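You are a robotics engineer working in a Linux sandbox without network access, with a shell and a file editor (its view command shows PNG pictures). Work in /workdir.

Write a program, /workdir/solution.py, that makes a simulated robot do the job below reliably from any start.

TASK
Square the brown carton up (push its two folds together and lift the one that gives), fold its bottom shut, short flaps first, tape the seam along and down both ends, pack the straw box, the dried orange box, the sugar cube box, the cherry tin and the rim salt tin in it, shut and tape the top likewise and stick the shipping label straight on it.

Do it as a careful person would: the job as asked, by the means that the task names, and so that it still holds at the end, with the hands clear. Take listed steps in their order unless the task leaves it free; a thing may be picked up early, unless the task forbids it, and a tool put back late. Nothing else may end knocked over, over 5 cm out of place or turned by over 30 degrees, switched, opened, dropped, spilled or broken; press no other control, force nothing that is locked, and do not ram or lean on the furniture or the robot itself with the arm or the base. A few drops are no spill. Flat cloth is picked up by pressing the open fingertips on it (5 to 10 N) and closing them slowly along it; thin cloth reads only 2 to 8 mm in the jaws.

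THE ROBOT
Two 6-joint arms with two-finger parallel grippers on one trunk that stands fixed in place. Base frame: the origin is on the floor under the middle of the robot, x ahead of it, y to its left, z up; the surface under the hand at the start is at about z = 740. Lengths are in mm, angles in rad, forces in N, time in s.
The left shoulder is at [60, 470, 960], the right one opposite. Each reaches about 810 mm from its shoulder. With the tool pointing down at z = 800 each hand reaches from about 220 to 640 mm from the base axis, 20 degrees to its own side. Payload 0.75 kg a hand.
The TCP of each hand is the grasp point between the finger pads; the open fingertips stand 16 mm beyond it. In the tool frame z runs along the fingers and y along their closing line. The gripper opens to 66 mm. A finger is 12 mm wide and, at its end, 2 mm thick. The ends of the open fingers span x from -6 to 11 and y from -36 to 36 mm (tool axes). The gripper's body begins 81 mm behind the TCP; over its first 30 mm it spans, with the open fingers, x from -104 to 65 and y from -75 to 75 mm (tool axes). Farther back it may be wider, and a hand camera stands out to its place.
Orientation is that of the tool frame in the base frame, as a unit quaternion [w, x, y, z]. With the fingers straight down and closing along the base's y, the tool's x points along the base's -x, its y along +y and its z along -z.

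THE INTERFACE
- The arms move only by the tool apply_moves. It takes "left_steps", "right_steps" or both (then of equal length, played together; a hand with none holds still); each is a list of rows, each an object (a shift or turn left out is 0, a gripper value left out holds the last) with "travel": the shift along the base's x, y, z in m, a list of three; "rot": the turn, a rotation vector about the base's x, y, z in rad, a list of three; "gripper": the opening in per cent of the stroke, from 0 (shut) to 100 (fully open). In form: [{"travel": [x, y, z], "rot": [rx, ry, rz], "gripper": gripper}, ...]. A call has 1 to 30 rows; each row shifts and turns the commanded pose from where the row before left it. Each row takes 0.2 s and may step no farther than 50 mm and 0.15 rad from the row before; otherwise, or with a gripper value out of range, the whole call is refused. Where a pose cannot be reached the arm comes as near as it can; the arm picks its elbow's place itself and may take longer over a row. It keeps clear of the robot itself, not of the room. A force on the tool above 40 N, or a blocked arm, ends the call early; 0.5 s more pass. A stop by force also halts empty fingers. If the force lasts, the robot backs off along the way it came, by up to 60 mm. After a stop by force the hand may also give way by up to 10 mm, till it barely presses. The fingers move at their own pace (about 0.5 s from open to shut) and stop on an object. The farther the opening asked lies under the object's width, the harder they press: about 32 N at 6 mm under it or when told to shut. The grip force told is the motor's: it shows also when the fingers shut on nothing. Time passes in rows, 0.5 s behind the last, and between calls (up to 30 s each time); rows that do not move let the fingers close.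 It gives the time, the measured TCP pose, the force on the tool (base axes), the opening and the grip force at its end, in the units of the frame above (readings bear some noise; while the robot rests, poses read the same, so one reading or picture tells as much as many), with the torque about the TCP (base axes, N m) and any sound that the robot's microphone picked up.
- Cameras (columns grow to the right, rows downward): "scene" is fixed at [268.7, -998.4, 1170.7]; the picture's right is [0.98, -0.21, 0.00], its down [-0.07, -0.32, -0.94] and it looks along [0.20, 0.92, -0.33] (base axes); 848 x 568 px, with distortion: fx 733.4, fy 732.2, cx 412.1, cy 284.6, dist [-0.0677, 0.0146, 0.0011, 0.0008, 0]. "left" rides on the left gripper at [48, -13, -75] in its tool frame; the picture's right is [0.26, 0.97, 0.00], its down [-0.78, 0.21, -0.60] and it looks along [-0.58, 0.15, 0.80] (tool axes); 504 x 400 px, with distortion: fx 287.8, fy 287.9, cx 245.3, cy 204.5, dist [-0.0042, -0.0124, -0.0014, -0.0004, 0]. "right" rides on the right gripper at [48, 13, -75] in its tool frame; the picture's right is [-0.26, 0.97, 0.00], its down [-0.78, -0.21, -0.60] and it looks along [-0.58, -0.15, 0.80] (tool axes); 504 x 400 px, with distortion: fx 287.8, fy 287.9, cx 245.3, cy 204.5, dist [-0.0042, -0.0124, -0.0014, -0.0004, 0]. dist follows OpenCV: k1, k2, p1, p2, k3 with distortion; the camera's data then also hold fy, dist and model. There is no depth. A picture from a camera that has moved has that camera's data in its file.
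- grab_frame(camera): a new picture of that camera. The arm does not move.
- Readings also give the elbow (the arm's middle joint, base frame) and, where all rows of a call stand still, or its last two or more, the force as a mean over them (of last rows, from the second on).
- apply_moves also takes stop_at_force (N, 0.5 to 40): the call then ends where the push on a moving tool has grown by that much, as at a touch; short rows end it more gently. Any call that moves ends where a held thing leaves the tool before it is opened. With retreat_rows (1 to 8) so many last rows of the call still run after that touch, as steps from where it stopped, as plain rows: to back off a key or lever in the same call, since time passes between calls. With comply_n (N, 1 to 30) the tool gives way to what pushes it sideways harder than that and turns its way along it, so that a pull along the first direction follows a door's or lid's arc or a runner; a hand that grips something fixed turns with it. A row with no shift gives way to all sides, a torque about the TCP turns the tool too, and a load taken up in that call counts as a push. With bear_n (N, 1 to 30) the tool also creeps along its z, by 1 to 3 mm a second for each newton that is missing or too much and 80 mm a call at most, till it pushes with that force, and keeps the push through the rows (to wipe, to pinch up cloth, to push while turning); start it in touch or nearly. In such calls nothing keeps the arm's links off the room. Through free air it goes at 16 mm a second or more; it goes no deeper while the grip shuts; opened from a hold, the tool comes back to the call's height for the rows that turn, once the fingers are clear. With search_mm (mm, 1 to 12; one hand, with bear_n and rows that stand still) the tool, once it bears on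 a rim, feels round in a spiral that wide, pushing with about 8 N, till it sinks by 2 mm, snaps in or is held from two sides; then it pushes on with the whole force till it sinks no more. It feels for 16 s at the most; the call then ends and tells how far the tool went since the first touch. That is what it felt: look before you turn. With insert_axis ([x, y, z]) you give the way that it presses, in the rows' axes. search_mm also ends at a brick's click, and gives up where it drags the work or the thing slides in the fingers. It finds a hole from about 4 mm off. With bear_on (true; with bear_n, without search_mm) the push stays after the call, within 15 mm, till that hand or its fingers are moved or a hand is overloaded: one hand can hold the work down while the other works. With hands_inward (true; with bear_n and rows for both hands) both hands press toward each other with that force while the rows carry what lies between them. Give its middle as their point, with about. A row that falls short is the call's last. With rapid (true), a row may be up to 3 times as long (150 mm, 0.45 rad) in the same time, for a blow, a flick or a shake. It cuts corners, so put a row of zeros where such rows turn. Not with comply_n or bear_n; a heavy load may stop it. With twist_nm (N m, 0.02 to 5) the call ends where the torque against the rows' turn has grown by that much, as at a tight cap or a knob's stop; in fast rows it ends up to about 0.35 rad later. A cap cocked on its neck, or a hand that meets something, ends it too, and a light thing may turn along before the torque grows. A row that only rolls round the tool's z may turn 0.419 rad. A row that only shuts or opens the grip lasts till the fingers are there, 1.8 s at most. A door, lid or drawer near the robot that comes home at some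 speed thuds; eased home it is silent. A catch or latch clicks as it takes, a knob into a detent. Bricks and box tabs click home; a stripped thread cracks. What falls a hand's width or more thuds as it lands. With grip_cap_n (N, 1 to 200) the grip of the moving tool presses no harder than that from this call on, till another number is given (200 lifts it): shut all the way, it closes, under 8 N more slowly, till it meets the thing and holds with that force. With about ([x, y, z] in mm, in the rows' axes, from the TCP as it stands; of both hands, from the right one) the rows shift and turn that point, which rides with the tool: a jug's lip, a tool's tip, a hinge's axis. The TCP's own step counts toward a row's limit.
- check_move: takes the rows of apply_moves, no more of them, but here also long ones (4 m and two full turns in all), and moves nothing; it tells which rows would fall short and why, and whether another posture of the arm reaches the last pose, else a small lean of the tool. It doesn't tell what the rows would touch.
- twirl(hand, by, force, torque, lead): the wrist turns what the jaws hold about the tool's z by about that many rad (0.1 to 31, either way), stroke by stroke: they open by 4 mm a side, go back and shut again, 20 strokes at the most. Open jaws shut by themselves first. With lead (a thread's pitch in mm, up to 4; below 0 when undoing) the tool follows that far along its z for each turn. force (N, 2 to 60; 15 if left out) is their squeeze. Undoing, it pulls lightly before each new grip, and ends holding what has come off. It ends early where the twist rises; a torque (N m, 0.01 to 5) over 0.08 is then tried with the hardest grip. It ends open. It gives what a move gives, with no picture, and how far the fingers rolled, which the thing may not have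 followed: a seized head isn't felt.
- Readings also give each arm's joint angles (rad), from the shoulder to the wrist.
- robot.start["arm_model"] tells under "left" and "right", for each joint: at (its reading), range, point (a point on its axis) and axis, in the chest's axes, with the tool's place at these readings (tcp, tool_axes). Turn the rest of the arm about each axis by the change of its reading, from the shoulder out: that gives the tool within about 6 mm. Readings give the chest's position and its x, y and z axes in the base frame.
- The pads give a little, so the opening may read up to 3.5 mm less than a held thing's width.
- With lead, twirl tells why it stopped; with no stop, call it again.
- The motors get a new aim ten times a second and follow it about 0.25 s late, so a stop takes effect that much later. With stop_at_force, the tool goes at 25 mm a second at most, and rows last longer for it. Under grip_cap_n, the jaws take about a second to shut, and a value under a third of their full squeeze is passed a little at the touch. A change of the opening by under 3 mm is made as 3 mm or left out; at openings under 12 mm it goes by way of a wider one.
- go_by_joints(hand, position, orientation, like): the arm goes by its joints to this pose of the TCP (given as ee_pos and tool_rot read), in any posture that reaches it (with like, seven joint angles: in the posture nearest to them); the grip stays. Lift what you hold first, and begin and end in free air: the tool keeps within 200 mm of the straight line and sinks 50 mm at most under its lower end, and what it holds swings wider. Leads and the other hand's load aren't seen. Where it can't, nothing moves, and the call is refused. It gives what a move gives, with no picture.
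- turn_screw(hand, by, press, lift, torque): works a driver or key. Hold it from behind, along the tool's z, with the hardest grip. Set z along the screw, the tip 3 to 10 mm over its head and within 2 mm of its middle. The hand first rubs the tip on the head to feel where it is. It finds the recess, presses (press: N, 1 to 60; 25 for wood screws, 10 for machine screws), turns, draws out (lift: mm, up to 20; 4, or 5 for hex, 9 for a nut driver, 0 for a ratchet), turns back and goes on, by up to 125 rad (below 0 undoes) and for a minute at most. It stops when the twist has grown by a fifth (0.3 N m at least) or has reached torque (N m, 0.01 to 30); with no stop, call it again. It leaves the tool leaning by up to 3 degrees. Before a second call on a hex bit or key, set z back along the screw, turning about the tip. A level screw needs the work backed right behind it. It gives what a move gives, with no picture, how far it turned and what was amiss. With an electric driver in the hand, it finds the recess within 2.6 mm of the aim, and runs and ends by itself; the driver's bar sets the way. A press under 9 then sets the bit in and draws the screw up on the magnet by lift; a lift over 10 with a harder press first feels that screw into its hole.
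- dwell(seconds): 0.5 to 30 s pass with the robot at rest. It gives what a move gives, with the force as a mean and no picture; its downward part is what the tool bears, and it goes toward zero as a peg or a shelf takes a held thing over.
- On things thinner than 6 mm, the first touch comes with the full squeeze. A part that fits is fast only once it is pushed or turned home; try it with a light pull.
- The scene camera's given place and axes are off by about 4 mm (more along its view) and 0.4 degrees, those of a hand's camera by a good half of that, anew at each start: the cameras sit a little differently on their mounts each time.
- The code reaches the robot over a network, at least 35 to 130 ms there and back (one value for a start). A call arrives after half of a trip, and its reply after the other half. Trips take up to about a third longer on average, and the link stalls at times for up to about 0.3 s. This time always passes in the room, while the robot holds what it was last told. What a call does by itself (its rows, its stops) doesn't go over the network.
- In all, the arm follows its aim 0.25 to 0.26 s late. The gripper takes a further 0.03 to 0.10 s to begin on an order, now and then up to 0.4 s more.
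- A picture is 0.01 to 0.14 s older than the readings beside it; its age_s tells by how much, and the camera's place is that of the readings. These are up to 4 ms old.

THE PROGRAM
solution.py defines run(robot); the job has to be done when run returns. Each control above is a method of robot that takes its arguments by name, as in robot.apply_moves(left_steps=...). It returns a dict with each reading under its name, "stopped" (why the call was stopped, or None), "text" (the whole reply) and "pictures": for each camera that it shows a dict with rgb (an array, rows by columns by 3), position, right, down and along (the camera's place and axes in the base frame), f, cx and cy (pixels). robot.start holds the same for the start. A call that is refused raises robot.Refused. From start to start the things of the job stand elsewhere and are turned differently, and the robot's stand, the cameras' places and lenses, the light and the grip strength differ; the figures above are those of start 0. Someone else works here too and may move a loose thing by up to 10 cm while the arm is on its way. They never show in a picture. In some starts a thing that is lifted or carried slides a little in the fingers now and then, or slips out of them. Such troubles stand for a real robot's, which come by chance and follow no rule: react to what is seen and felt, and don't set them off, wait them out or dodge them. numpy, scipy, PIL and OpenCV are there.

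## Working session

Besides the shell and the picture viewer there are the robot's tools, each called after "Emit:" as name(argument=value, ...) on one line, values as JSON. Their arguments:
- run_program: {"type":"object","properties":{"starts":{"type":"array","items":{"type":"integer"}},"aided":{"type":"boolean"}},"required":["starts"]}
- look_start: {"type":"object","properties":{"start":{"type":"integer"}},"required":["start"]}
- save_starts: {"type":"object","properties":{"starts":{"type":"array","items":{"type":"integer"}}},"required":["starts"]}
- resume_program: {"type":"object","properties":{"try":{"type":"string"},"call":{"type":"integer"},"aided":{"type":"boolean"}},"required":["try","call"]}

Start 0 reads:
time_s: 0.0
left_ee_pos: [361.1, 212.4, 991.1]
left_tool_rot: [-0.003, 0.0, 1.0, 0.003]
left_force: [-0.5, -0.2, 0.1]
left_wrist_torque: [0.0, 0.03, -0.02]
left_grip_width: 65.9
left_gripper_force: 0.1
left_joint angles: [0.709, 0.148, 0.0, 1.614, -0.002, 1.388, 0.709]
left_elbow: [138.0, 402.9, 1248.1]
right_ee_pos: [283.8, -59.8, 1055.9]
right_tool_rot: [-0.003, 0.0, 1.0, -0.007]
right_force: [-0.3, 0.0, 0.2]
right_wrist_torque: [0.0, -0.01, -0.04]
right_grip_width: 65.9
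right_gripper_force: 0.1
right_joint angles: [1.072, 0.407, 0.0, 1.018, 0.0, 1.731, 1.07]
right_elbow: [142.9, -318.1, 1212.0]
chest position: [-0.1, -0.0, 960.0]
chest axes: [[1.0, 0.0, 0.0], [0.0, 1.0, 0.0], [0.0, 0.0, 1.0]]
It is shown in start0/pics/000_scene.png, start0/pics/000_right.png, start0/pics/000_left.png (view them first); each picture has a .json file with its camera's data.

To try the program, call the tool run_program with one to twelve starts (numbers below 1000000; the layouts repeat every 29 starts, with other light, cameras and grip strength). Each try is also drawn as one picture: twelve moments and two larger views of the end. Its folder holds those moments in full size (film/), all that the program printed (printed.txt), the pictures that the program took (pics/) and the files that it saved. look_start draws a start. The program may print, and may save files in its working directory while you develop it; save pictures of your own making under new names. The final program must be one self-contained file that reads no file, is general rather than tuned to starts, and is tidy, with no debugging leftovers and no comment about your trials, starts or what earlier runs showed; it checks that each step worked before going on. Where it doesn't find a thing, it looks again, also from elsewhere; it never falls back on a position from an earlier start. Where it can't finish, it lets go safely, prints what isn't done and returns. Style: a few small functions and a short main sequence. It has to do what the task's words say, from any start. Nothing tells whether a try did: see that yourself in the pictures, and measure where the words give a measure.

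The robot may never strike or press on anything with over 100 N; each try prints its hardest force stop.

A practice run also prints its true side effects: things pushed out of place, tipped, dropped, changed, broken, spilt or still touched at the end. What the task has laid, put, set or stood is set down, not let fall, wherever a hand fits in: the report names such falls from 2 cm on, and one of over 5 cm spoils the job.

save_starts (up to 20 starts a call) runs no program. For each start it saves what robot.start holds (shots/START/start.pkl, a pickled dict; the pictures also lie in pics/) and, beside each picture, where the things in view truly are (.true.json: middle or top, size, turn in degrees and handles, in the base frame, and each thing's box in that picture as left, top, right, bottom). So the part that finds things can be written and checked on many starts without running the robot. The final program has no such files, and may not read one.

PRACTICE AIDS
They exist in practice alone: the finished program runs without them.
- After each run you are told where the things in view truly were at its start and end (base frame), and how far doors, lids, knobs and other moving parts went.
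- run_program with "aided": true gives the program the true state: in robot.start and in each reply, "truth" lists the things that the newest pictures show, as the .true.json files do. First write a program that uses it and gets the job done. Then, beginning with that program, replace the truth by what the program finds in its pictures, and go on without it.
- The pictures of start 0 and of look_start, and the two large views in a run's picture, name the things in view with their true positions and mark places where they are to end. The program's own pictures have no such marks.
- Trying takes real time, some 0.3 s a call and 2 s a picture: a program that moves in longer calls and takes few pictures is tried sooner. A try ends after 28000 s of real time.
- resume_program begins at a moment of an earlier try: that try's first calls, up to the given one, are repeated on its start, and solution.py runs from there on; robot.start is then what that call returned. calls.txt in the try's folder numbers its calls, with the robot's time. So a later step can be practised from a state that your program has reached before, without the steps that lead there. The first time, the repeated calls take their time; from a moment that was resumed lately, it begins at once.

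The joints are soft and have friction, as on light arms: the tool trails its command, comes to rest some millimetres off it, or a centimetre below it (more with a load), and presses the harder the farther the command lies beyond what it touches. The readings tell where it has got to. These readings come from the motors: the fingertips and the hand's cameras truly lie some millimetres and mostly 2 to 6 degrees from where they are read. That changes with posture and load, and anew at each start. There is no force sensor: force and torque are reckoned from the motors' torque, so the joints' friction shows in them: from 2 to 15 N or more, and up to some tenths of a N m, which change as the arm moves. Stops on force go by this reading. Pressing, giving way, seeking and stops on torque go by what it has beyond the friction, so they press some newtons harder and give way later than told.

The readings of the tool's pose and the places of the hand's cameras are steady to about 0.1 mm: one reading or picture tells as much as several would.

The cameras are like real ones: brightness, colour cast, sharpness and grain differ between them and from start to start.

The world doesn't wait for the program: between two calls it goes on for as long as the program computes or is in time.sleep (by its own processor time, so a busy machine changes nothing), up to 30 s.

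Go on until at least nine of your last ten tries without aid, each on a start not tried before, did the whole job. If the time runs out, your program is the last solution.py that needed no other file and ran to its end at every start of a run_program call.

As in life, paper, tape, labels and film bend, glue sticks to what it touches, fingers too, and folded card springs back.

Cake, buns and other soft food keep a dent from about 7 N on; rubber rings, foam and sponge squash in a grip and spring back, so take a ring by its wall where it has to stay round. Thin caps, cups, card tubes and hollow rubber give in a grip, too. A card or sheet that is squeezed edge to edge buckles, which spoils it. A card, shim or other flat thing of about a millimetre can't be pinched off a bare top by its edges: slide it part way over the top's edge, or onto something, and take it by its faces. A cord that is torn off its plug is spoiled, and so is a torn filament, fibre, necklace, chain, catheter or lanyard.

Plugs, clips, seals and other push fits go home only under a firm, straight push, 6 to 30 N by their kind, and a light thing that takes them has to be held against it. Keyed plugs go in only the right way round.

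```bash
cd /workdir; ls -laR . | head -50; cat start0/pics/*.json; nproc; free -g; python3 --version
```

```text
.:
total 16
drwxr-xr-x  4 agent agent 4096 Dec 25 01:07 .
drwxr-xr-x 22 root  root  4096 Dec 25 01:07 ..
drwxr-xr-x  2 agent agent 4096 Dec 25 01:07 pics
drwxr-xr-x  3 agent agent 4096 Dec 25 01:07 start0

./pics:
total 8
drwxr-xr-x 2 agent agent 4096 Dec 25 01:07 .
drwxr-xr-x 4 agent agent 4096 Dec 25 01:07 ..

./start0:
total 12
drwxr-xr-x 3 agent agent 4096 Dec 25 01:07 .
drwxr-xr-x 4 agent agent 4096 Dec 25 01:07 ..
drwxr-xr-x 2 agent agent 4096 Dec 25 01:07 pics

./start0/pics:
total 1280
drwxr-xr-x 2 agent agent   4096 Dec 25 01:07 .
drwxr-xr-x 3 agent agent   4096 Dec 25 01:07 ..
-rw-r--r-- 1 agent agent    274 Jan  1  1970 000_left.json
-rw-r--r-- 1 agent agent 315334 Jan  1  1970 000_left.png
-rw-r--r-- 1 agent agent    279 Jan  1  1970 000_right.json
-rw-r--r-- 1 agent agent 272306 Jan  1  1970 000_right.png
-rw-r--r-- 1 agent agent    274 Jan  1  1970 000_scene.json
-rw-r--r-- 1 agent agent 697074 Jan  1  1970 000_scene.png
{"position": [313.6, 199.6, 1065.8], "right": [-0.2543, 0.9671, 0.0083], "down": [0.7796, 0.2, 0.5935], "along": [0.5723, 0.1574, -0.8048], "f": 287.8, "cx": 245.3, "cy": 204.5, "fy": 287.9, "dist": [-0.0042, -0.0124, -0.0014, -0.0004, 0], "model": "radial", "age_s": 0.039}{"position": [236.8, -47.1, 1130.7], "right": [0.2561, 0.9665, -0.0151], "down": [0.7809, -0.1977, 0.5925], "along": [0.5697, -0.1635, -0.8054], "f": 287.8, "cx": 245.3, "cy": 204.5, "fy": 287.9, "dist": [-0.0042, -0.0124, -0.0014, -0.0004, 0], "model": "radial", "age_s": 0.051}{"position": [268.7, -998.4, 1170.7], "right": [0.9778, -0.2094, 0.0], "down": [-0.069, -0.3223, -0.9441], "along": [0.1977, 0.9232, -0.3296], "f": 733.4, "cx": 412.1, "cy": 284.6, "fy":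 732.2, "dist": [-0.0677, 0.0146, 0.0011, 0.0008, 0], "model": "radial", "age_s": 0.092}2
               total        used        free      shared  buff/cache   available
Mem:               3           0           3           0           0           3
Swap:              0           0           0
Python 3.13.15
```

View /workdir/start0/pics/000_scene.png

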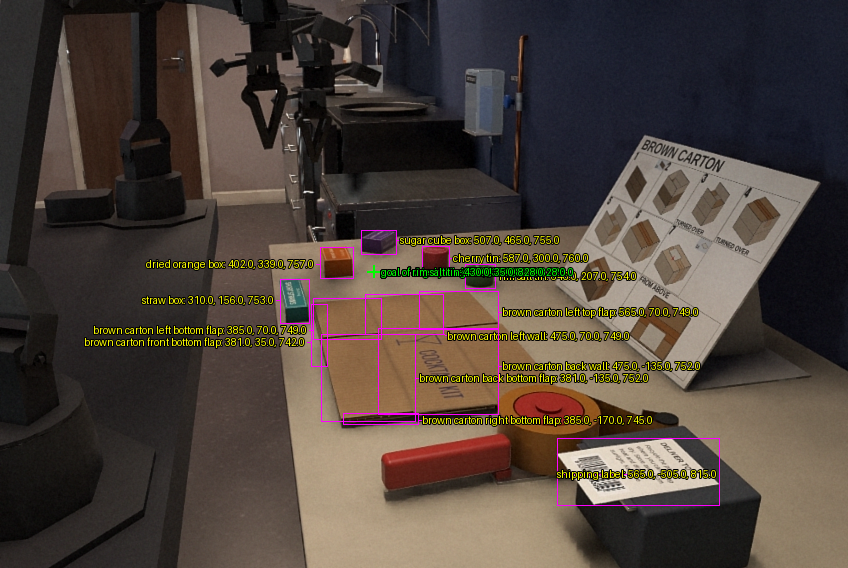

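View /workdir/start0/pics/000_right.png

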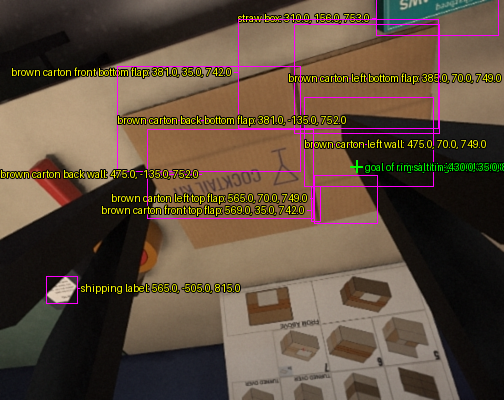

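View /workdir/start0/pics/000_left.png

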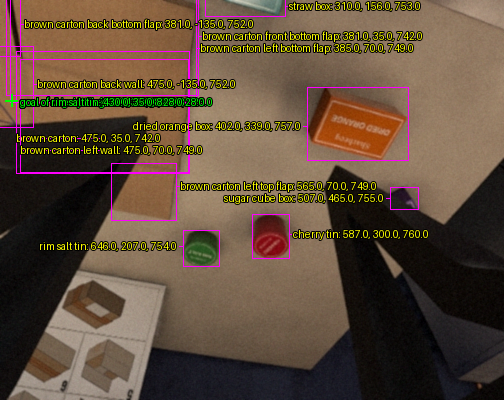

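Emit:
save_starts(starts=[0,1,2,3,4,5,6,7,8,9,10,11,12,13,14,15,16,17,18,19])

```text
shots/0: start.pkl, pics/000_scene.true.json, pics/000_right.true.json, pics/000_left.true.json
shots/1: start.pkl, pics/000_scene.true.json, pics/000_right.true.json, pics/000_left.true.json
shots/2: start.pkl, pics/000_scene.true.json, pics/000_right.true.json, pics/000_left.true.json
shots/3: start.pkl, pics/000_scene.true.json, pics/000_right.true.json, pics/000_left.true.json
shots/4: start.pkl, pics/000_scene.true.json, pics/000_right.true.json, pics/000_left.true.json
shots/5: start.pkl, pics/000_scene.true.json, pics/000_right.true.json, pics/000_left.true.json
shots/6: start.pkl, pics/000_scene.true.json, pics/000_right.true.json, pics/000_left.true.json
shots/7: start.pkl, pics/000_scene.true.json, pics/000_right.true.json, pics/000_left.true.json
shots/8: start.pkl, pics/000_scene.true.json, pics/000_right.true.json, pics/000_left.true.json
shots/9: start.pkl, pics/000_scene.true.json, pics/000_right.true.json, pics/000_left.true.json
shots/10: start.pkl, pics/000_scene.true.json, pics/000_right.true.json, pics/000_left.true.json
shots/11: start.pkl, pics/000_scene.true.json, pics/000_right.true.json, pics/000_left.true.json
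shots/12: start.pkl, pics/000_scene.true.json, pics/000_right.true.json, pics/000_left.true.json
shots/13: start.pkl, pics/000_scene.true.json, pics/000_right.true.json, pics/000_left.true.json
shots/14: start.pkl, pics/000_scene.true.json, pics/000_right.true.json, pics/000_left.true.json
shots/15: start.pkl, pics/000_scene.true.json, pics/000_right.true.json, pics/000_left.true.json
shots/16: start.pkl, pics/000_scene.true.json, pics/000_right.true.json, pics/000_left.true.json
shots/17: start.pkl, pics/000_scene.true.json, pics/000_right.true.json, pics/000_left.true.json
shots/18: start.pkl, pics/000_scene.true.json, pics/000_right.true.json, pics/000_left.true.json
shots/19: start.pkl, pics/000_scene.true.json, pics/000_right.true.json, pics/000_left.true.json
```

Emit:
look_start(start=1)

```text
time_s: 0.0
left_ee_pos: [356.3, 291.1, 1017.5]
left_tool_rot: [-0.003, 0.001, 1.0, 0.003]
left_force: [-0.3, -0.2, -0.7]
left_wrist_torque: [0.0, 0.01, -0.02]
left_grip_width: 66.0
left_gripper_force: 0.1
left_joint angles: [0.543, -0.028, 0.0, 1.747, 0.0, 1.431, 0.541]
left_elbow: [104.0, 444.1, 1261.8]
right_ee_pos: [289.1, 18.4, 996.9]
right_tool_rot: [-0.003, -0.001, 1.0, -0.007]
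right_force: [-0.4, -0.7, -0.4]
right_wrist_torque: [0.04, -0.03, -0.01]
right_grip_width: 66.0
right_gripper_force: 0.1
right_joint angles: [1.133, 0.749, 0.0, 0.63, 0.0, 1.778, 1.129]
right_elbow: [165.0, -246.0, 1139.0]
chest position: [0.1, 0.0, 960.1]
chest axes: [[1.0, 0.0, 0.0], [0.0, 1.0, 0.0], [0.0, 0.0, 1.0]]
pictures: runs/002_start1/pics/000_scene.png, runs/002_start1/pics/000_right.png, runs/002_start1/pics/000_left.png
```

```bash
cd /workdir; ls shots/0 shots/0/pics; cat shots/0/pics/000_scene.true.json; echo; python3 -c "
import pickle
s=pickle.load(open('shots/0/start.pkl','rb'))
for k,v in s.items():
    if k=='pictures':
        for c,p in v.items(): print(c,{a:(b if a!='rgb' else b.shape) for a,b in p.items()})
    else: print(k,':',v)
"
```

```text
shots/0:
pics
start.pkl

shots/0/pics:
000_left.json
000_left.png
000_left.true.json
000_right.json
000_right.png
000_right.true.json
000_scene.json
000_scene.png
000_scene.true.json
{"time_s": 0.0, "things": [{"name": "brown carton", "centre": [475.0, 35.0, 742.0], "size": [240.0, 101.0, 4.0], "yaw": -90.0, "tilt": 0, "foot_top_z": [740.0, 743.0]}, {"name": "straw box", "centre": [310.0, 156.0, 753.0], "size": [140.0, 36.0, 26.0], "yaw": -89.0, "tilt": 0, "foot_top_z": [740.0, 766.0], "box": [280, 279, 309, 323]}, {"name": "brown carton inside", "top": [430.0, 35.0, 828.0], "size": [228.0, 158.0], "yaw": -90.0}, {"name": "dried orange box", "centre": [402.0, 339.0, 757.0], "size": [85.0, 52.0, 34.0], "yaw": -90.0, "tilt": 0, "foot_top_z": [740.0, 774.0], "box": [320, 247, 353, 278]}, {"name": "sugar cube box", "centre": [507.0, 465.0, 755.0], "size": [70.0, 46.0, 30.0], "yaw": -127.0, "tilt": 0, "foot_top_z": [740.0, 770.0], "box": [361, 230, 396, 254]}, {"name": "cherry tin", "centre": [587.0, 300.0, 760.0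], "size": [52.0, 52.0, 40.0], "yaw": 159.0, "tilt": 0, "foot_top_z": [740.0, 780.0], "box": [422, 246, 449, 273]}, {"name": "rim salt tin", "centre": [646.0, 207.0, 754.0], "size": [54.0, 54.0, 28.0], "yaw": -94.0, "tilt": 0, "foot_top_z": [740.0, 768.0], "box": [465, 264, 495, 288]}, {"name": "shipping label", "centre": [565.0, -505.0, 815.0], "size": [76.0, 114.0, 0.0], "yaw": -90.0, "tilt": 0, "foot_top_z": [814.0, 816.0], "box": [557, 438, 719, 505]}, {"name": "brown carton left bottom flap", "centre": [385.0, 70.0, 749.0], "handles": [[350.0, 43.0, 750.0]], "moves": "turns", "axis": [0.0, -1.0, 0.03], "pivot": [428.0, 70.0, 749.0], "now": 0.0, "shut_open": [90.0, 0.0], "box": [313, 298, 381, 339]}, {"name": "brown carton left wall", "centre": [475.0, 70.0, 749.0], "moves": "turns", "axis": [-1.0, 0.0, 0.0], "pivot": [475.0, -15.0, 750.0], "now": 2.0, "shut_open": [90.0, 0.0], "box": [365, 294, 443, 334]}, {"name": "brown carton front bottom flap", "centre": [381.0, 35.0, 742.0], "handles": [[346.0, 74.0, 742.0]], "moves": "turns", "axis": [0.0, 1.0, 0.0], "pivot": [424.0, 35.0, 742.0], "now": 0.0, "shut_open": [90.0, 0.0], "box": [311, 304, 327, 366]}, {"name": "brown carton back bottom flap", "centre": [381.0, -135.0, 752.0], "handles": [[346.0, -174.0, 752.0]], "moves": "turns", "axis": [0.0, -1.0, 0.0], "pivot": [424.0, -135.0, 752.0], "now": 0.0, "shut_open": [90.0, 0.0], "box": [321, 334, 415, 421]}, {"name": "brown carton right bottom flap", "centre": [385.0, -170.0, 745.0], "handles": [[350.0, -143.0, 744.0]], "moves": "turns", "axis": [0.0, 1.0, -0.03], "pivot": [428.0, -170.0, 745.0], "now": -0.0, "shut_open": [90.0, 0.0], "box": [343, 413, 418, 424]}, {"name": "brown carton left top flap", "centre": [565.0, 70.0, 749.0], "handles": [[600.0, 70.0, 749.0]],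 "moves": "turns", "axis": [0.0, 1.0, -0.03], "pivot": [522.0, 70.0, 749.0], "now": 0.0, "shut_open": [90.0, 0.0], "box": [419, 291, 498, 329]}, {"name": "brown carton back wall", "centre": [475.0, -135.0, 752.0], "moves": "turns", "axis": [-1.0, 0.0, 0.0], "pivot": [475.0, -255.0, 750.0], "now": 178.0, "shut_open": [90.0, 0.0], "box": [378, 328, 498, 414]}, {"name": "brown carton front top flap", "centre": [569.0, 35.0, 742.0], "handles": [[604.0, 35.0, 742.0]], "moves": "turns", "axis": [0.0, -1.0, 0.0], "pivot": [526.0, 35.0, 742.0], "now": 0.0, "shut_open": [90.0, 0.0]}]}
stopped : None
text : time_s: 0.0
left_ee_pos: [361.1, 212.4, 991.1]
left_tool_rot: [-0.003, 0.0, 1.0, 0.003]
left_force: [-0.5, -0.2, 0.1]
left_wrist_torque: [0.0, 0.03, -0.02]
left_grip_width: 65.9
left_gripper_force: 0.1
left_joint angles: [0.709, 0.148, 0.0, 1.614, -0.002, 1.388, 0.709]
left_elbow: [138.0, 402.9, 1248.1]
right_ee_pos: [283.8, -59.8, 1055.9]
right_tool_rot: [-0.003, 0.0, 1.0, -0.007]
right_force: [-0.3, 0.0, 0.2]
right_wrist_torque: [0.0, -0.01, -0.04]
right_grip_width: 65.9
right_gripper_force: 0.1
right_joint angles: [1.072, 0.407, 0.0, 1.018, 0.0, 1.731, 1.07]
right_elbow: [142.9, -318.1, 1212.0]
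chest position: [-0.1, -0.0, 960.0]
chest axes: [[1.0, 0.0, 0.0], [0.0, 1.0, 0.0], [0.0, 0.0, 1.0]]
time_s : 0.0
left_ee_pos : [361.1, 212.4, 991.1]
left_tool_rot : [-0.003, 0.0, 1.0, 0.003]
left_force : [-0.5, -0.2, 0.1]
left_wrist_torque : [0.0, 0.03, -0.02]
left_grip_width : 65.9
left_gripper_force : 0.1
left_joint angles : [0.709, 0.148, 0.0, 1.614, -0.002, 1.388, 0.709]
left_elbow : [138.0, 402.9, 1248.1]
right_ee_pos : [283.8, -59.8, 1055.9]
right_tool_rot : [-0.003, 0.0, 1.0, -0.007]
right_force : [-0.3, 0.0, 0.2]
right_wrist_torque : [0.0, -0.01, -0.04]
right_grip_width : 65.9
right_gripper_force : 0.1
right_joint angles : [1.072, 0.407, 0.0, 1.018, 0.0, 1.731, 1.07]
right_elbow : [142.9, -318.1, 1212.0]
chest position : [-0.1, -0.0, 960.0]
chest axes : [[1.0, 0.0, 0.0], [0.0, 1.0, 0.0], [0.0, 0.0, 1.0]]
scene {'position': array([ 268.7, -998.4, 1170.7]), 'right': array([ 0.9778, -0.2094,  0.    ]), 'down': array([-0.069 , -0.3223, -0.9441]), 'along': array([ 0.1977,  0.9232, -0.3296]), 'f': 733.4, 'cx': 412.1, 'cy': 284.6, 'fy': 732.2, 'dist': array([-0.0677,  0.0146,  0.0011,  0.0008,  0.    ]), 'model': 'radial', 'age_s': 0.092, 'rgb': (568, 848, 3)}
right {'position': array([ 236.8,  -47.1, 1130.7]), 'right': array([ 0.2561,  0.9665, -0.0151]), 'down': array([ 0.7809, -0.1977,  0.5925]), 'along': array([ 0.5697, -0.1635, -0.8054]), 'f': 287.8, 'cx': 245.3, 'cy': 204.5, 'fy': 287.9, 'dist': array([-0.0042, -0.0124, -0.0014, -0.0004,  0.    ]), 'model': 'radial', 'age_s': 0.051, 'rgb': (400, 504, 3)}
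left {'position': array([ 313.6,  199.6, 1065.8]), 'right': array([-0.2543,  0.9671,  0.0083]), 'down': array([0.7796, 0.2   , 0.5935]), 'along': array([ 0.5723,  0.1574, -0.8048]), 'f': 287.8, 'cx': 245.3, 'cy': 204.5, 'fy': 287.9, 'dist': array([-0.0042, -0.0124, -0.0014, -0.0004,  0.    ]), 'model': 'radial', 'age_s': 0.039, 'rgb': (400, 504, 3)}
arm_model : {'left': {'at': [0.70878, 0.1487, 0.0, 1.61373, -0.00175, 1.38754, 0.70791], 'range': [[-3.05433, 3.05433], [-1.81514, 1.22173], [0.0, 0.0], [0.03491, 3.10669], [-3.05433, 3.05433], [-1.8326, 2.19911], [-3.05433, 3.05433]], 'point': [[60.0, 470.0, -48.0], [60.0, 470.0, 0.0], [60.0, 470.0, 0.0], [138.4, 402.7, 287.9], [287.5, 274.9, 249.8], [362.0, 211.0, 230.7], [361.5, 211.7, 126.0]], 'axis': [[0.0, 0.0, -1.0], [0.6509, 0.7591, 0.0], [0.0, 0.0, 0.0], [0.6509, 0.7591, 0.0], [-0.7453, 0.639, 0.1905], [0.6512, 0.7589, 0.0016], [0.0053, -0.0067, 1.0]], 'slides': [False, False, False, False, False, False, False], 'tcp': [361.0, 212.4, 31.0], 'tool_axes': [[-1.0, 0.0005, 0.0045], [0.0005, 1.0, 0.0067], [-0.0045, 0.0067, -1.0]]}, 'right': {'at': [1.07146, 0.40701, 0.0, 1.01788, 0.00052, 1.73189, 1.07006], 'range': [[-3.05433, 3.05433], [-1.81514, 1.22173], [0.0, 0.0], [0.03491, 3.10669], [-3.05433, 3.05433], [-1.8326, 2.19911], [-3.05433, 3.05433]], 'point': [[60.0, -470.0, -48.1], [60.0, -470.0, 0.0], [60.0, -470.0, 0.0], [143.1, -317.7, 251.9], [237.8, -144.0, 281.0], [285.2, -57.2, 295.5], [284.4, -58.6, 190.8]], 'axis': [[0.0, 0.0, 1.0], [-0.8779, 0.4789, 0.0], [0.0, 0.0, 0.0], [-0.8779, 0.4789, 0.0], [0.4738, 0.8685, 0.1454], [-0.8779, 0.4788, 0.0006], [-0.0078, -0.0131, -0.9999]], 'slides': [False, False, False, False, False, False, False], 'tcp': [283.7, -59.8, 95.8], 'tool_axes': [[-1.0, -0.0006, 0.007], [-0.0007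, 0.9999, -0.0131], [-0.007, -0.0131, -0.9999]]}}
```

View /workdir/runs/002_start1/pics/000_scene.png

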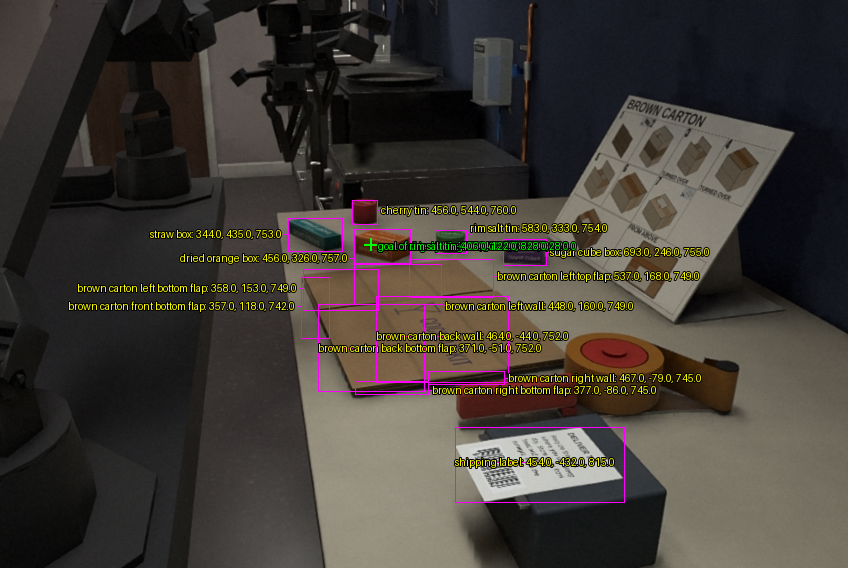

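```bash
cd /workdir; mkdir -p v; cat > sheet.py <<'E'
import sys,pickle,cv2,numpy as np
ims=[]
for i in range(20):
    s=pickle.load(open(f'shots/{i}/start.pkl','rb'))
    im=s['pictures']['scene']['rgb'][:,:,::-1]
    im=cv2.resize(im,None,fx=.5,fy=.5,interpolation=cv2.INTER_AREA).copy()
    cv2.putText(im,str(i),(5,20),0,.7,(0,255,255),2)
    ims.append(im)
cv2.imwrite('v/sheet.png',np.vstack([np.hstack(ims[r*4:r*4+4]) for r in range(5)]))
s=pickle.load(open(f'shots/0/start.pkl','rb'))
im=s['pictures']['scene']['rgb'][:,:,::-1]
cv2.imwrite('v/a.png',cv2.resize(im[120:400,540:840],None,fx=4,fy=4,interpolation=cv2.INTER_CUBIC))
cv2.imwrite('v/b.png',cv2.resize(im[260:568,270:790],None,fx=3,fy=3,interpolation=cv2.INTER_CUBIC))
E
python3 sheet.py; python3 - <<'E'
import json
for i in range(20):
    d={}
    for c in ['scene','left','right']:
        for t in json.load(open(f'/workdir/shots/{i}/pics/000_{c}.true.json'))['things']:
            d[t['name']]=t
    print(i, ' | '.join(f"{n.split()[0][:5]} {d[n]['centre'][0]:.0f},{d[n]['centre'][1]:.0f},{d[n]['centre'][2]:.0f} y{d[n]['yaw']:.0f} {'x'.join(str(int(v)) for v in d[n]['size'])}" for n in d if 'size' in d[n] and 'centre' in d[n]))
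E
```

```text
0 brown 475,35,742 y-90 240x101x4 | straw 310,156,753 y-89 140x36x26 | dried 402,339,757 y-90 85x52x34 | sugar 507,465,755 y-127 70x46x30 | cherr 587,300,760 y159 52x52x40 | rim 646,207,754 y-94 54x54x28 | shipp 565,-505,815 y-90 76x114x0
1 brown 451,125,742 y-85 240x101x4 | straw 344,435,753 y115 140x36x26 | dried 456,326,757 y-49 85x52x34 | sugar 693,246,755 y-20 70x46x30 | cherr 456,544,760 y-50 52x52x40 | rim 583,333,754 y156 54x54x28 | shipp 454,-432,815 y-88 76x114x0
2 brown 475,85,742 y-90 240x101x4 | straw 340,437,753 y76 140x36x26 | dried 640,332,757 y-175 85x52x34 | sugar 659,132,755 y44 70x46x30 | cherr 532,462,760 y172 52x52x40 | rim 610,467,754 y-16 54x54x28 | shipp 565,-455,815 y-90 76x114x0
3 brown 425,85,742 y-90 240x101x4 | straw 356,480,753 y177 140x36x26 | dried 383,326,757 y-34 85x52x34 | sugar 570,290,755 y75 70x46x30 | cherr 487,289,760 y-89 52x52x40 | rim 592,386,754 y149 54x54x28 | shipp 515,-455,815 y-90 76x114x0
4 brown 463,-14,742 y-88 240x101x4 | straw 464,179,753 y25 140x36x26 | dried 474,441,757 y-132 85x52x34 | sugar 438,291,755 y115 70x46x30 | cherr 638,256,760 y-108 52x52x40 | rim 610,386,754 y-43 54x54x28 | shipp 603,-524,815 y-109 76x114x0
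5 brown 356,146,742 y-75 240x101x4 | straw 459,477,753 y-103 140x36x26 | dried 324,513,757 y129 85x52x34 | sugar 519,285,755 y87 70x46x30 | cherr 316,348,760 y-109 52x52x40 | rim 555,379,754 y66 54x54x28 | shipp 615,-415,815 y-103 76x114x0
6 brown 402,-54,742 y-77 240x101x4 | straw 377,319,753 y-81 140x36x26 | dried 309,134,757 y-173 85x52x34 | sugar 448,216,755 y85 70x46x30 | cherr 577,90,760 y-151 52x52x40 | rim 546,237,754 y73 54x54x28 | shipp 442,-594,815 y-56 76x114x0
7 brown 375,85,742 y-90 240x101x4 | straw 373,295,753 y-73 140x36x26 | dried 563,410,757 y2 85x52x34 | sugar 282,295,755 y-86 70x46x30 | cherr 282,475,760 y135 52x52x40 | rim 442,471,754 y-36 54x54x28 | shipp 465,-455,815 y-90 76x114x0
8 brown 425,85,742 y-90 240x101x4 | straw 342,440,753 y95 140x36x26 | dried 608,329,757 y-16 85x52x34 | sugar 386,292,755 y154 70x46x30 | cherr 297,305,760 y-78 52x52x40 | rim 442,484,754 y-139 54x54x28 | shipp 515,-455,815 y-90 76x114x0
9 brown 525,185,742 y-90 240x101x4 | straw 383,546,753 y-90 140x36x26 | dried 704,212,757 y-92 85x52x34 | sugar 499,435,755 y97 70x46x30 | cherr 638,438,760 y84 52x52x40 | rim 607,576,754 y12 54x54x28 | shipp 615,-355,815 y-90 76x114x0 | red 564,-213,769 y5 307x125x58
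10 brown 425,85,742 y-90 240x101x4 | straw 324,382,753 y137 140x36x26 | dried 403,270,757 y-170 85x52x34 | sugar 440,425,755 y-164 70x46x30 | cherr 587,371,760 y177 52x52x40 | rim 609,100,754 y29 54x54x28 | shipp 515,-455,815 y-90 76x114x0
11 straw 314,294,753 y51 140x36x26 | dried 441,288,757 y-171 85x52x34 | sugar 576,175,755 y166 70x46x30 | cherr 422,422,760 y-68 52x52x40 | rim 553,364,754 y-127 54x54x28 | shipp 564,-554,815 y-58 76x114x0
12 brown 483,-50,742 y-105 240x101x4 | straw 305,193,753 y-84 140x36x26 | dried 647,266,757 y161 85x52x34 | sugar 479,191,755 y87 70x46x30 | cherr 421,322,760 y55 52x52x40 | rim 537,365,754 y-148 54x54x28 | shipp 386,-570,815 y-115 76x114x0
13 brown 420,72,742 y-74 240x101x4 | straw 326,300,753 y-69 140x36x26 | dried 610,389,757 y115 85x52x34 | sugar 585,193,755 y-86 70x46x30 | cherr 448,294,760 y-69 52x52x40 | rim 447,402,754 y39 54x54x28 | shipp 470,-509,815 y-97 76x114x0
14 brown 475,35,742 y-90 240x101x4 | straw 330,314,753 y73 140x36x26 | dried 449,207,757 y-167 85x52x34 | sugar 652,278,755 y129 70x46x30 | cherr 457,295,760 y-115 52x52x40 | rim 619,406,754 y-14 54x54x28 | shipp 565,-505,815 y-90 76x114x0
15 brown 475,35,742 y-90 240x101x4 | straw 349,298,753 y59 140x36x26 | dried 481,279,757 y-100 85x52x34 | sugar 612,260,755 y-36 70x46x30 | cherr 444,461,760 y-102 52x52x40 | rim 615,423,754 y101 54x54x28 | shipp 565,-505,815 y-90 76x114x0
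16 brown 395,58,742 y-93 240x101x4 | straw 354,527,753 y-168 140x36x26 | dried 498,527,757 y-91 85x52x34 | sugar 434,272,755 y-102 70x46x30 | cherr 314,348,760 y148 52x52x40 | rim 511,337,754 y175 54x54x28 | shipp 390,-481,815 y-124 76x114x0
17 brown 448,111,742 y-108 240x101x4 | straw 476,555,753 y-27 140x36x26 | dried 336,322,757 y-80 85x52x34 | sugar 629,340,755 y85 70x46x30 | cherr 355,502,760 y-154 52x52x40 | rim 518,297,754 y-115 54x54x28 | shipp 478,-448,815 y-82 76x114x0
18 brown 475,35,742 y-90 240x101x4 | straw 315,312,753 y-88 140x36x26 | dried 634,414,757 y46 85x52x34 | sugar 645,194,755 y172 70x46x30 | cherr 525,387,760 y39 52x52x40 | rim 553,275,754 y-145 54x54x28 | shipp 565,-505,815 y-90 76x114x0
19 brown 375,-15,742 y-90 240x101x4 | straw 330,192,753 y-117 140x36x26 | dried 557,307,757 y-117 85x52x34 | sugar 553,-103,755 y-68 70x46x30 | cherr 418,332,760 y9 52x52x40 | rim 458,171,754 y-150 54x54x28 | shipp 465,-555,815 y-90 76x114x0
```

View /workdir/v/sheet.png

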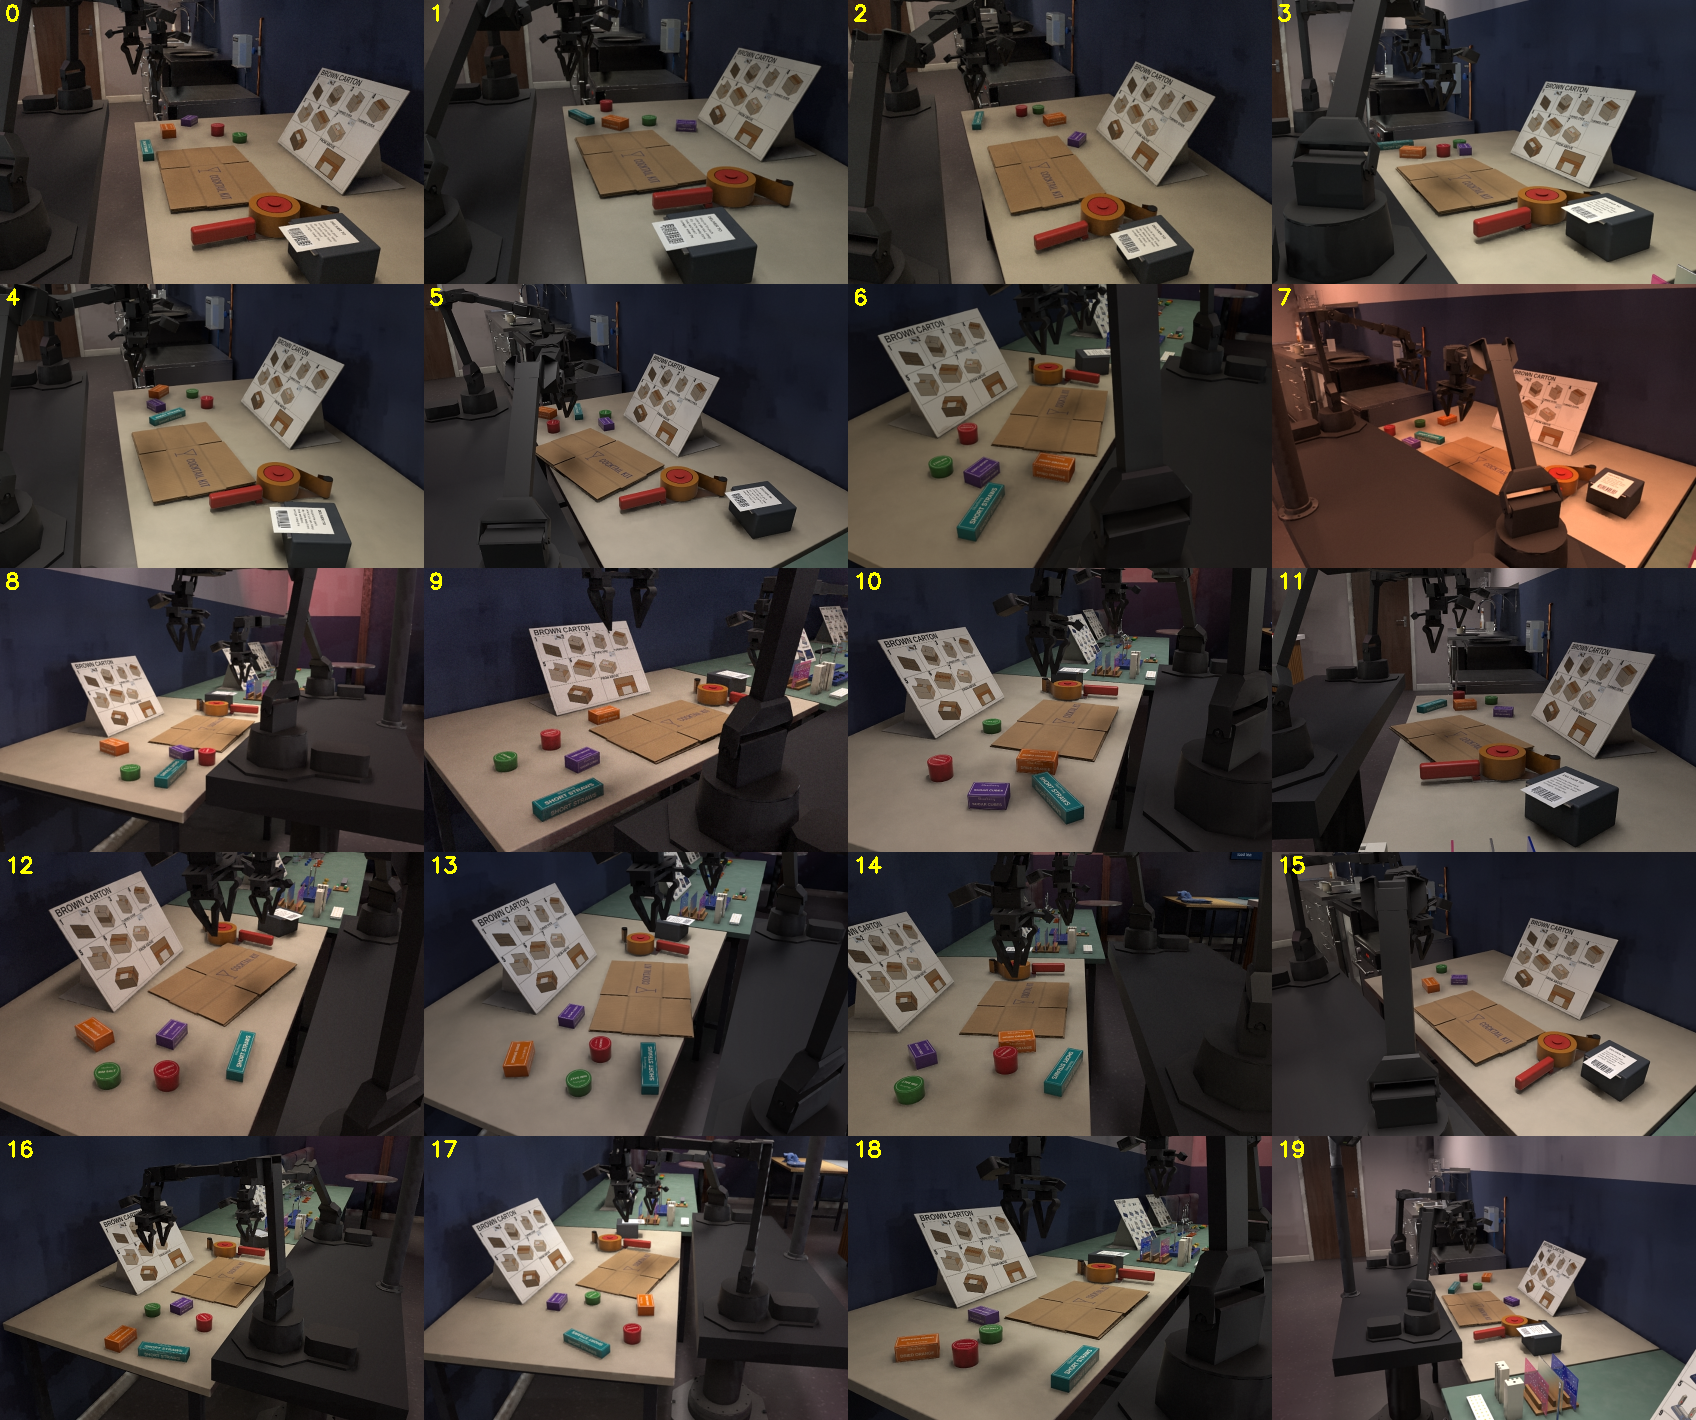

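View /workdir/v/a.png

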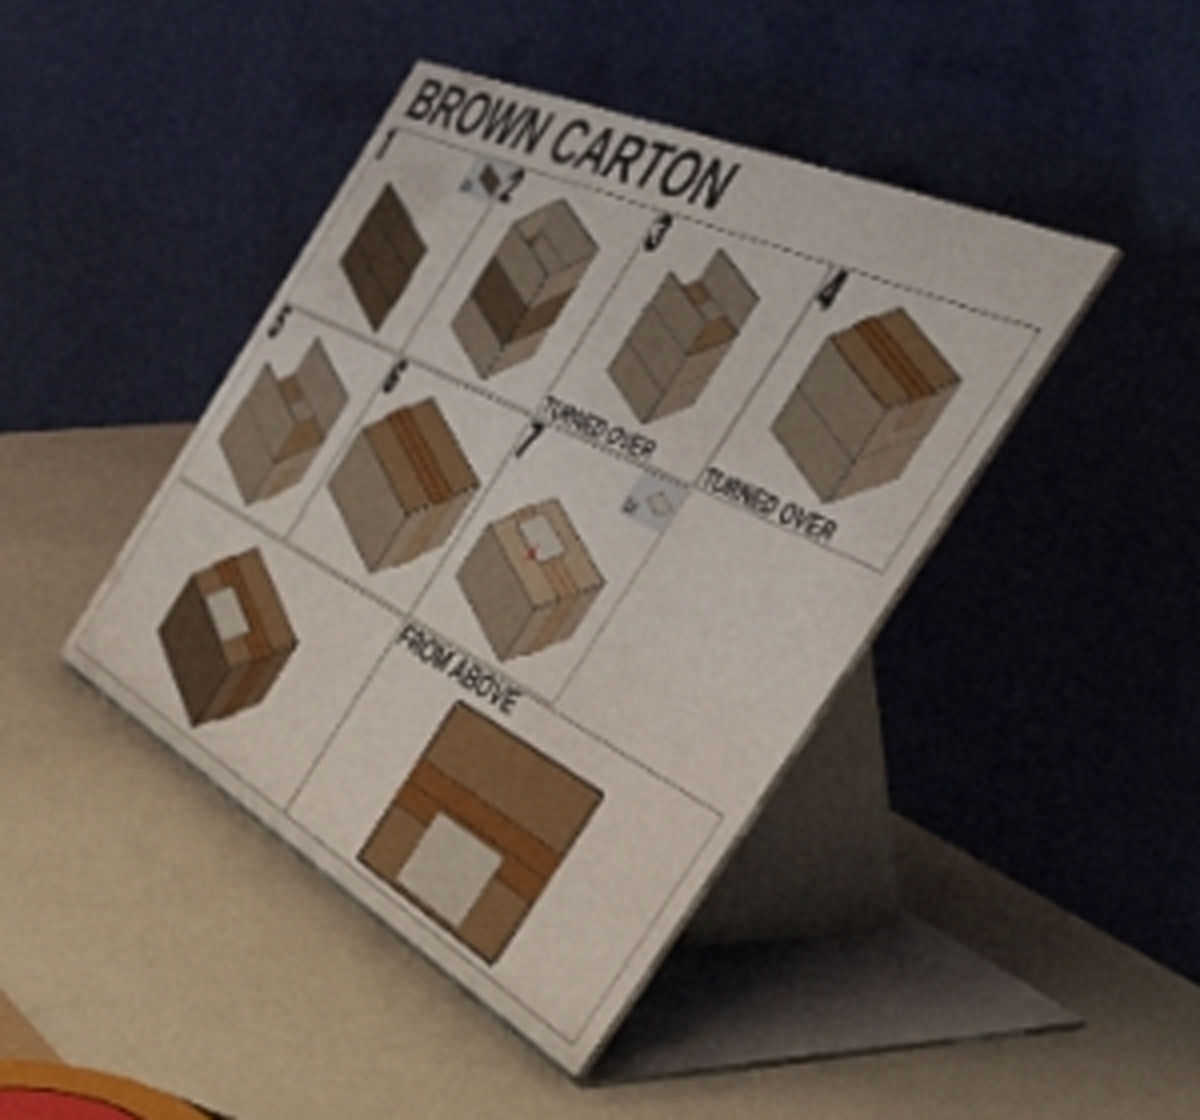

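View /workdir/v/b.png

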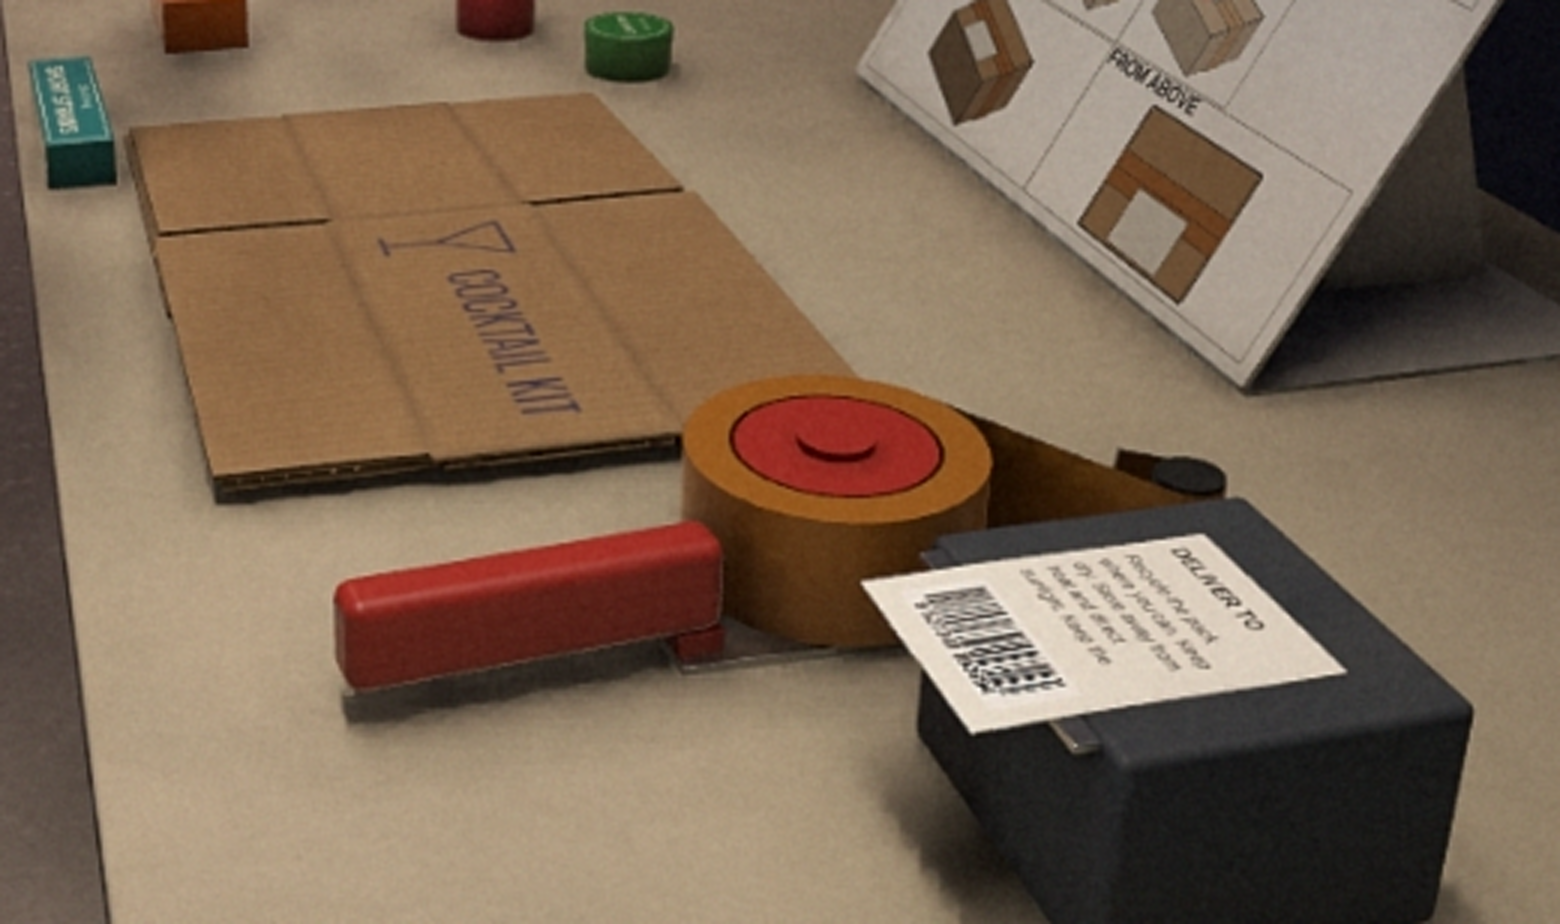

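Emit:
save_starts(starts=[20,21,22,23,24,25,26,27,28])

```text
shots/20: start.pkl, pics/000_scene.true.json, pics/000_right.true.json, pics/000_left.true.json
shots/21: start.pkl, pics/000_scene.true.json, pics/000_right.true.json, pics/000_left.true.json
shots/22: start.pkl, pics/000_scene.true.json, pics/000_right.true.json, pics/000_left.true.json
shots/23: start.pkl, pics/000_scene.true.json, pics/000_right.true.json, pics/000_left.true.json
shots/24: start.pkl, pics/000_scene.true.json, pics/000_right.true.json, pics/000_left.true.json
shots/25: start.pkl, pics/000_scene.true.json, pics/000_right.true.json, pics/000_left.true.json
shots/26: start.pkl, pics/000_scene.true.json, pics/000_right.true.json, pics/000_left.true.json
shots/27: start.pkl, pics/000_scene.true.json, pics/000_right.true.json, pics/000_left.true.json
shots/28: start.pkl, pics/000_scene.true.json, pics/000_right.true.json, pics/000_left.true.json
```

```bash
cd /workdir; python3 - <<'E'
import json
d={}
for i in [9,0,1,2,3,4,5,6,7,8,10,11,12,13,14,15,16,17,18,19]:
    for c in ['scene','left','right']:
        for t in json.load(open(f'/workdir/shots/{i}/pics/000_{c}.true.json'))['things']:
            if t['name'] not in d:
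                d[t['name']]=t; print(i,c,t)
E
```

```text
9 scene {'name': 'brown carton', 'centre': [525.0, 185.0, 742.0], 'size': [240.0, 101.0, 4.0], 'yaw': -90.0, 'tilt': 0, 'foot_top_z': [740.0, 743.0], 'box': [363, 328, 511, 370]}
9 scene {'name': 'straw box', 'centre': [383.0, 546.0, 753.0], 'size': [140.0, 36.0, 26.0], 'yaw': -90.0, 'tilt': 0, 'foot_top_z': [740.0, 766.0], 'box': [215, 418, 360, 509]}
9 scene {'name': 'brown carton inside', 'top': [480.0, 185.0, 828.0], 'size': [228.0, 158.0], 'yaw': -90.0}
9 scene {'name': 'dried orange box', 'centre': [704.0, 212.0, 757.0], 'size': [85.0, 52.0, 34.0], 'yaw': -92.0, 'tilt': 0, 'foot_top_z': [740.0, 774.0], 'box': [328, 274, 391, 315]}
9 scene {'name': 'sugar cube box', 'centre': [499.0, 435.0, 755.0], 'size': [70.0, 46.0, 30.0], 'yaw': 97.0, 'tilt': 0, 'foot_top_z': [740.0, 770.0], 'box': [281, 357, 352, 412]}
9 scene {'name': 'cherry tin', 'centre': [638.0, 438.0, 760.0], 'size': [52.0, 52.0, 40.0], 'yaw': 84.0, 'tilt': 0, 'foot_top_z': [740.0, 780.0], 'box': [233, 322, 275, 365]}
9 scene {'name': 'rim salt tin', 'centre': [607.0, 576.0, 754.0], 'size': [54.0, 54.0, 28.0], 'yaw': 12.0, 'tilt': 0, 'foot_top_z': [740.0, 768.0], 'box': [138, 367, 188, 409]}
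9 scene {'name': 'shipping label', 'centre': [615.0, -355.0, 815.0], 'size': [76.0, 114.0, 0.0], 'yaw': -90.0, 'tilt': 0, 'foot_top_z': [814.0, 816.0], 'box': [584, 205, 656, 222]}
9 scene {'name': 'brown carton back bottom flap', 'centre': [431.0, 15.0, 752.0], 'handles': [[396.0, -24.0, 752.0]], 'moves': 'turns', 'axis': [0.0, -1.0, 0.0], 'pivot': [474.0, 15.0, 752.0], 'now': 0.0, 'shut_open': [90.0, 0.0], 'box': [506, 291, 610, 347]}
9 scene {'name': 'brown carton right bottom flap', 'centre': [435.0, -20.0, 745.0], 'handles': [[400.0, 7.0, 744.0]], 'moves': 'turns', 'axis': [0.0, 1.0, -0.03], 'pivot': [478.0, -20.0, 745.0], 'now': -0.0, 'shut_open': [90.0, 0.0], 'box': [578, 330, 594, 340]}
9 scene {'name': 'brown carton front bottom flap', 'centre': [431.0, 185.0, 742.0], 'handles': [[396.0, 224.0, 742.0]], 'moves': 'turns', 'axis': [0.0, 1.0, 0.0], 'pivot': [474.0, 185.0, 742.0], 'now': 0.0, 'shut_open': [90.0, 0.0], 'box': [416, 332, 582, 394]}
9 scene {'name': 'brown carton back wall', 'centre': [525.0, 15.0, 752.0], 'moves': 'turns', 'axis': [-1.0, 0.0, 0.0], 'pivot': [525.0, -105.0, 750.0], 'now': 178.0, 'shut_open': [90.0, 0.0], 'box': [453, 274, 604, 329]}
9 scene {'name': 'brown carton left bottom flap', 'centre': [435.0, 220.0, 749.0], 'handles': [[400.0, 193.0, 750.0]], 'moves': 'turns', 'axis': [0.0, -1.0, 0.03], 'pivot': [478.0, 220.0, 749.0], 'now': 0.0, 'shut_open': [90.0, 0.0], 'box': [414, 327, 549, 390]}
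9 scene {'name': 'brown carton left wall', 'centre': [525.0, 220.0, 749.0], 'moves': 'turns', 'axis': [-1.0, 0.0, 0.0], 'pivot': [525.0, 135.0, 750.0], 'now': 2.0, 'shut_open': [90.0, 0.0], 'box': [365, 308, 502, 366]}
9 scene {'name': 'brown carton back top flap', 'centre': [619.0, 15.0, 752.0], 'handles': [[654.0, 15.0, 752.0]], 'moves': 'turns', 'axis': [0.0, 1.0, 0.0], 'pivot': [576.0, 15.0, 752.0], 'now': 0.0, 'shut_open': [90.0, 0.0], 'box': [416, 263, 551, 308]}
9 scene {'name': 'red tape gun', 'centre': [564.0, -213.0, 769.0], 'size': [307.0, 125.0, 58.0], 'yaw': 5.0, 'tilt': 0, 'foot_top_z': [740.0, 798.0], 'handles': [[472.0, -238.0, 769.0]], 'box': [539, 220, 648, 279]}
0 scene {'name': 'brown carton left top flap', 'centre': [565.0, 70.0, 749.0], 'handles': [[600.0, 70.0, 749.0]], 'moves': 'turns', 'axis': [0.0, 1.0, -0.03], 'pivot': [522.0, 70.0, 749.0], 'now': 0.0, 'shut_open': [90.0, 0.0], 'box': [419, 291, 498, 329]}
0 scene {'name': 'brown carton front top flap', 'centre': [569.0, 35.0, 742.0], 'handles': [[604.0, 35.0, 742.0]], 'moves': 'turns', 'axis': [0.0, -1.0, 0.0], 'pivot': [526.0, 35.0, 742.0], 'now': 0.0, 'shut_open': [90.0, 0.0]}
1 scene {'name': 'brown carton right wall', 'centre': [467.0, -79.0, 745.0], 'moves': 'turns', 'axis': [-1.0, -0.08, 0.0], 'pivot': [460.0, 6.0, 743.0], 'now': 2.0, 'shut_open': [90.0, 0.0], 'box': [428, 371, 504, 384]}
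```

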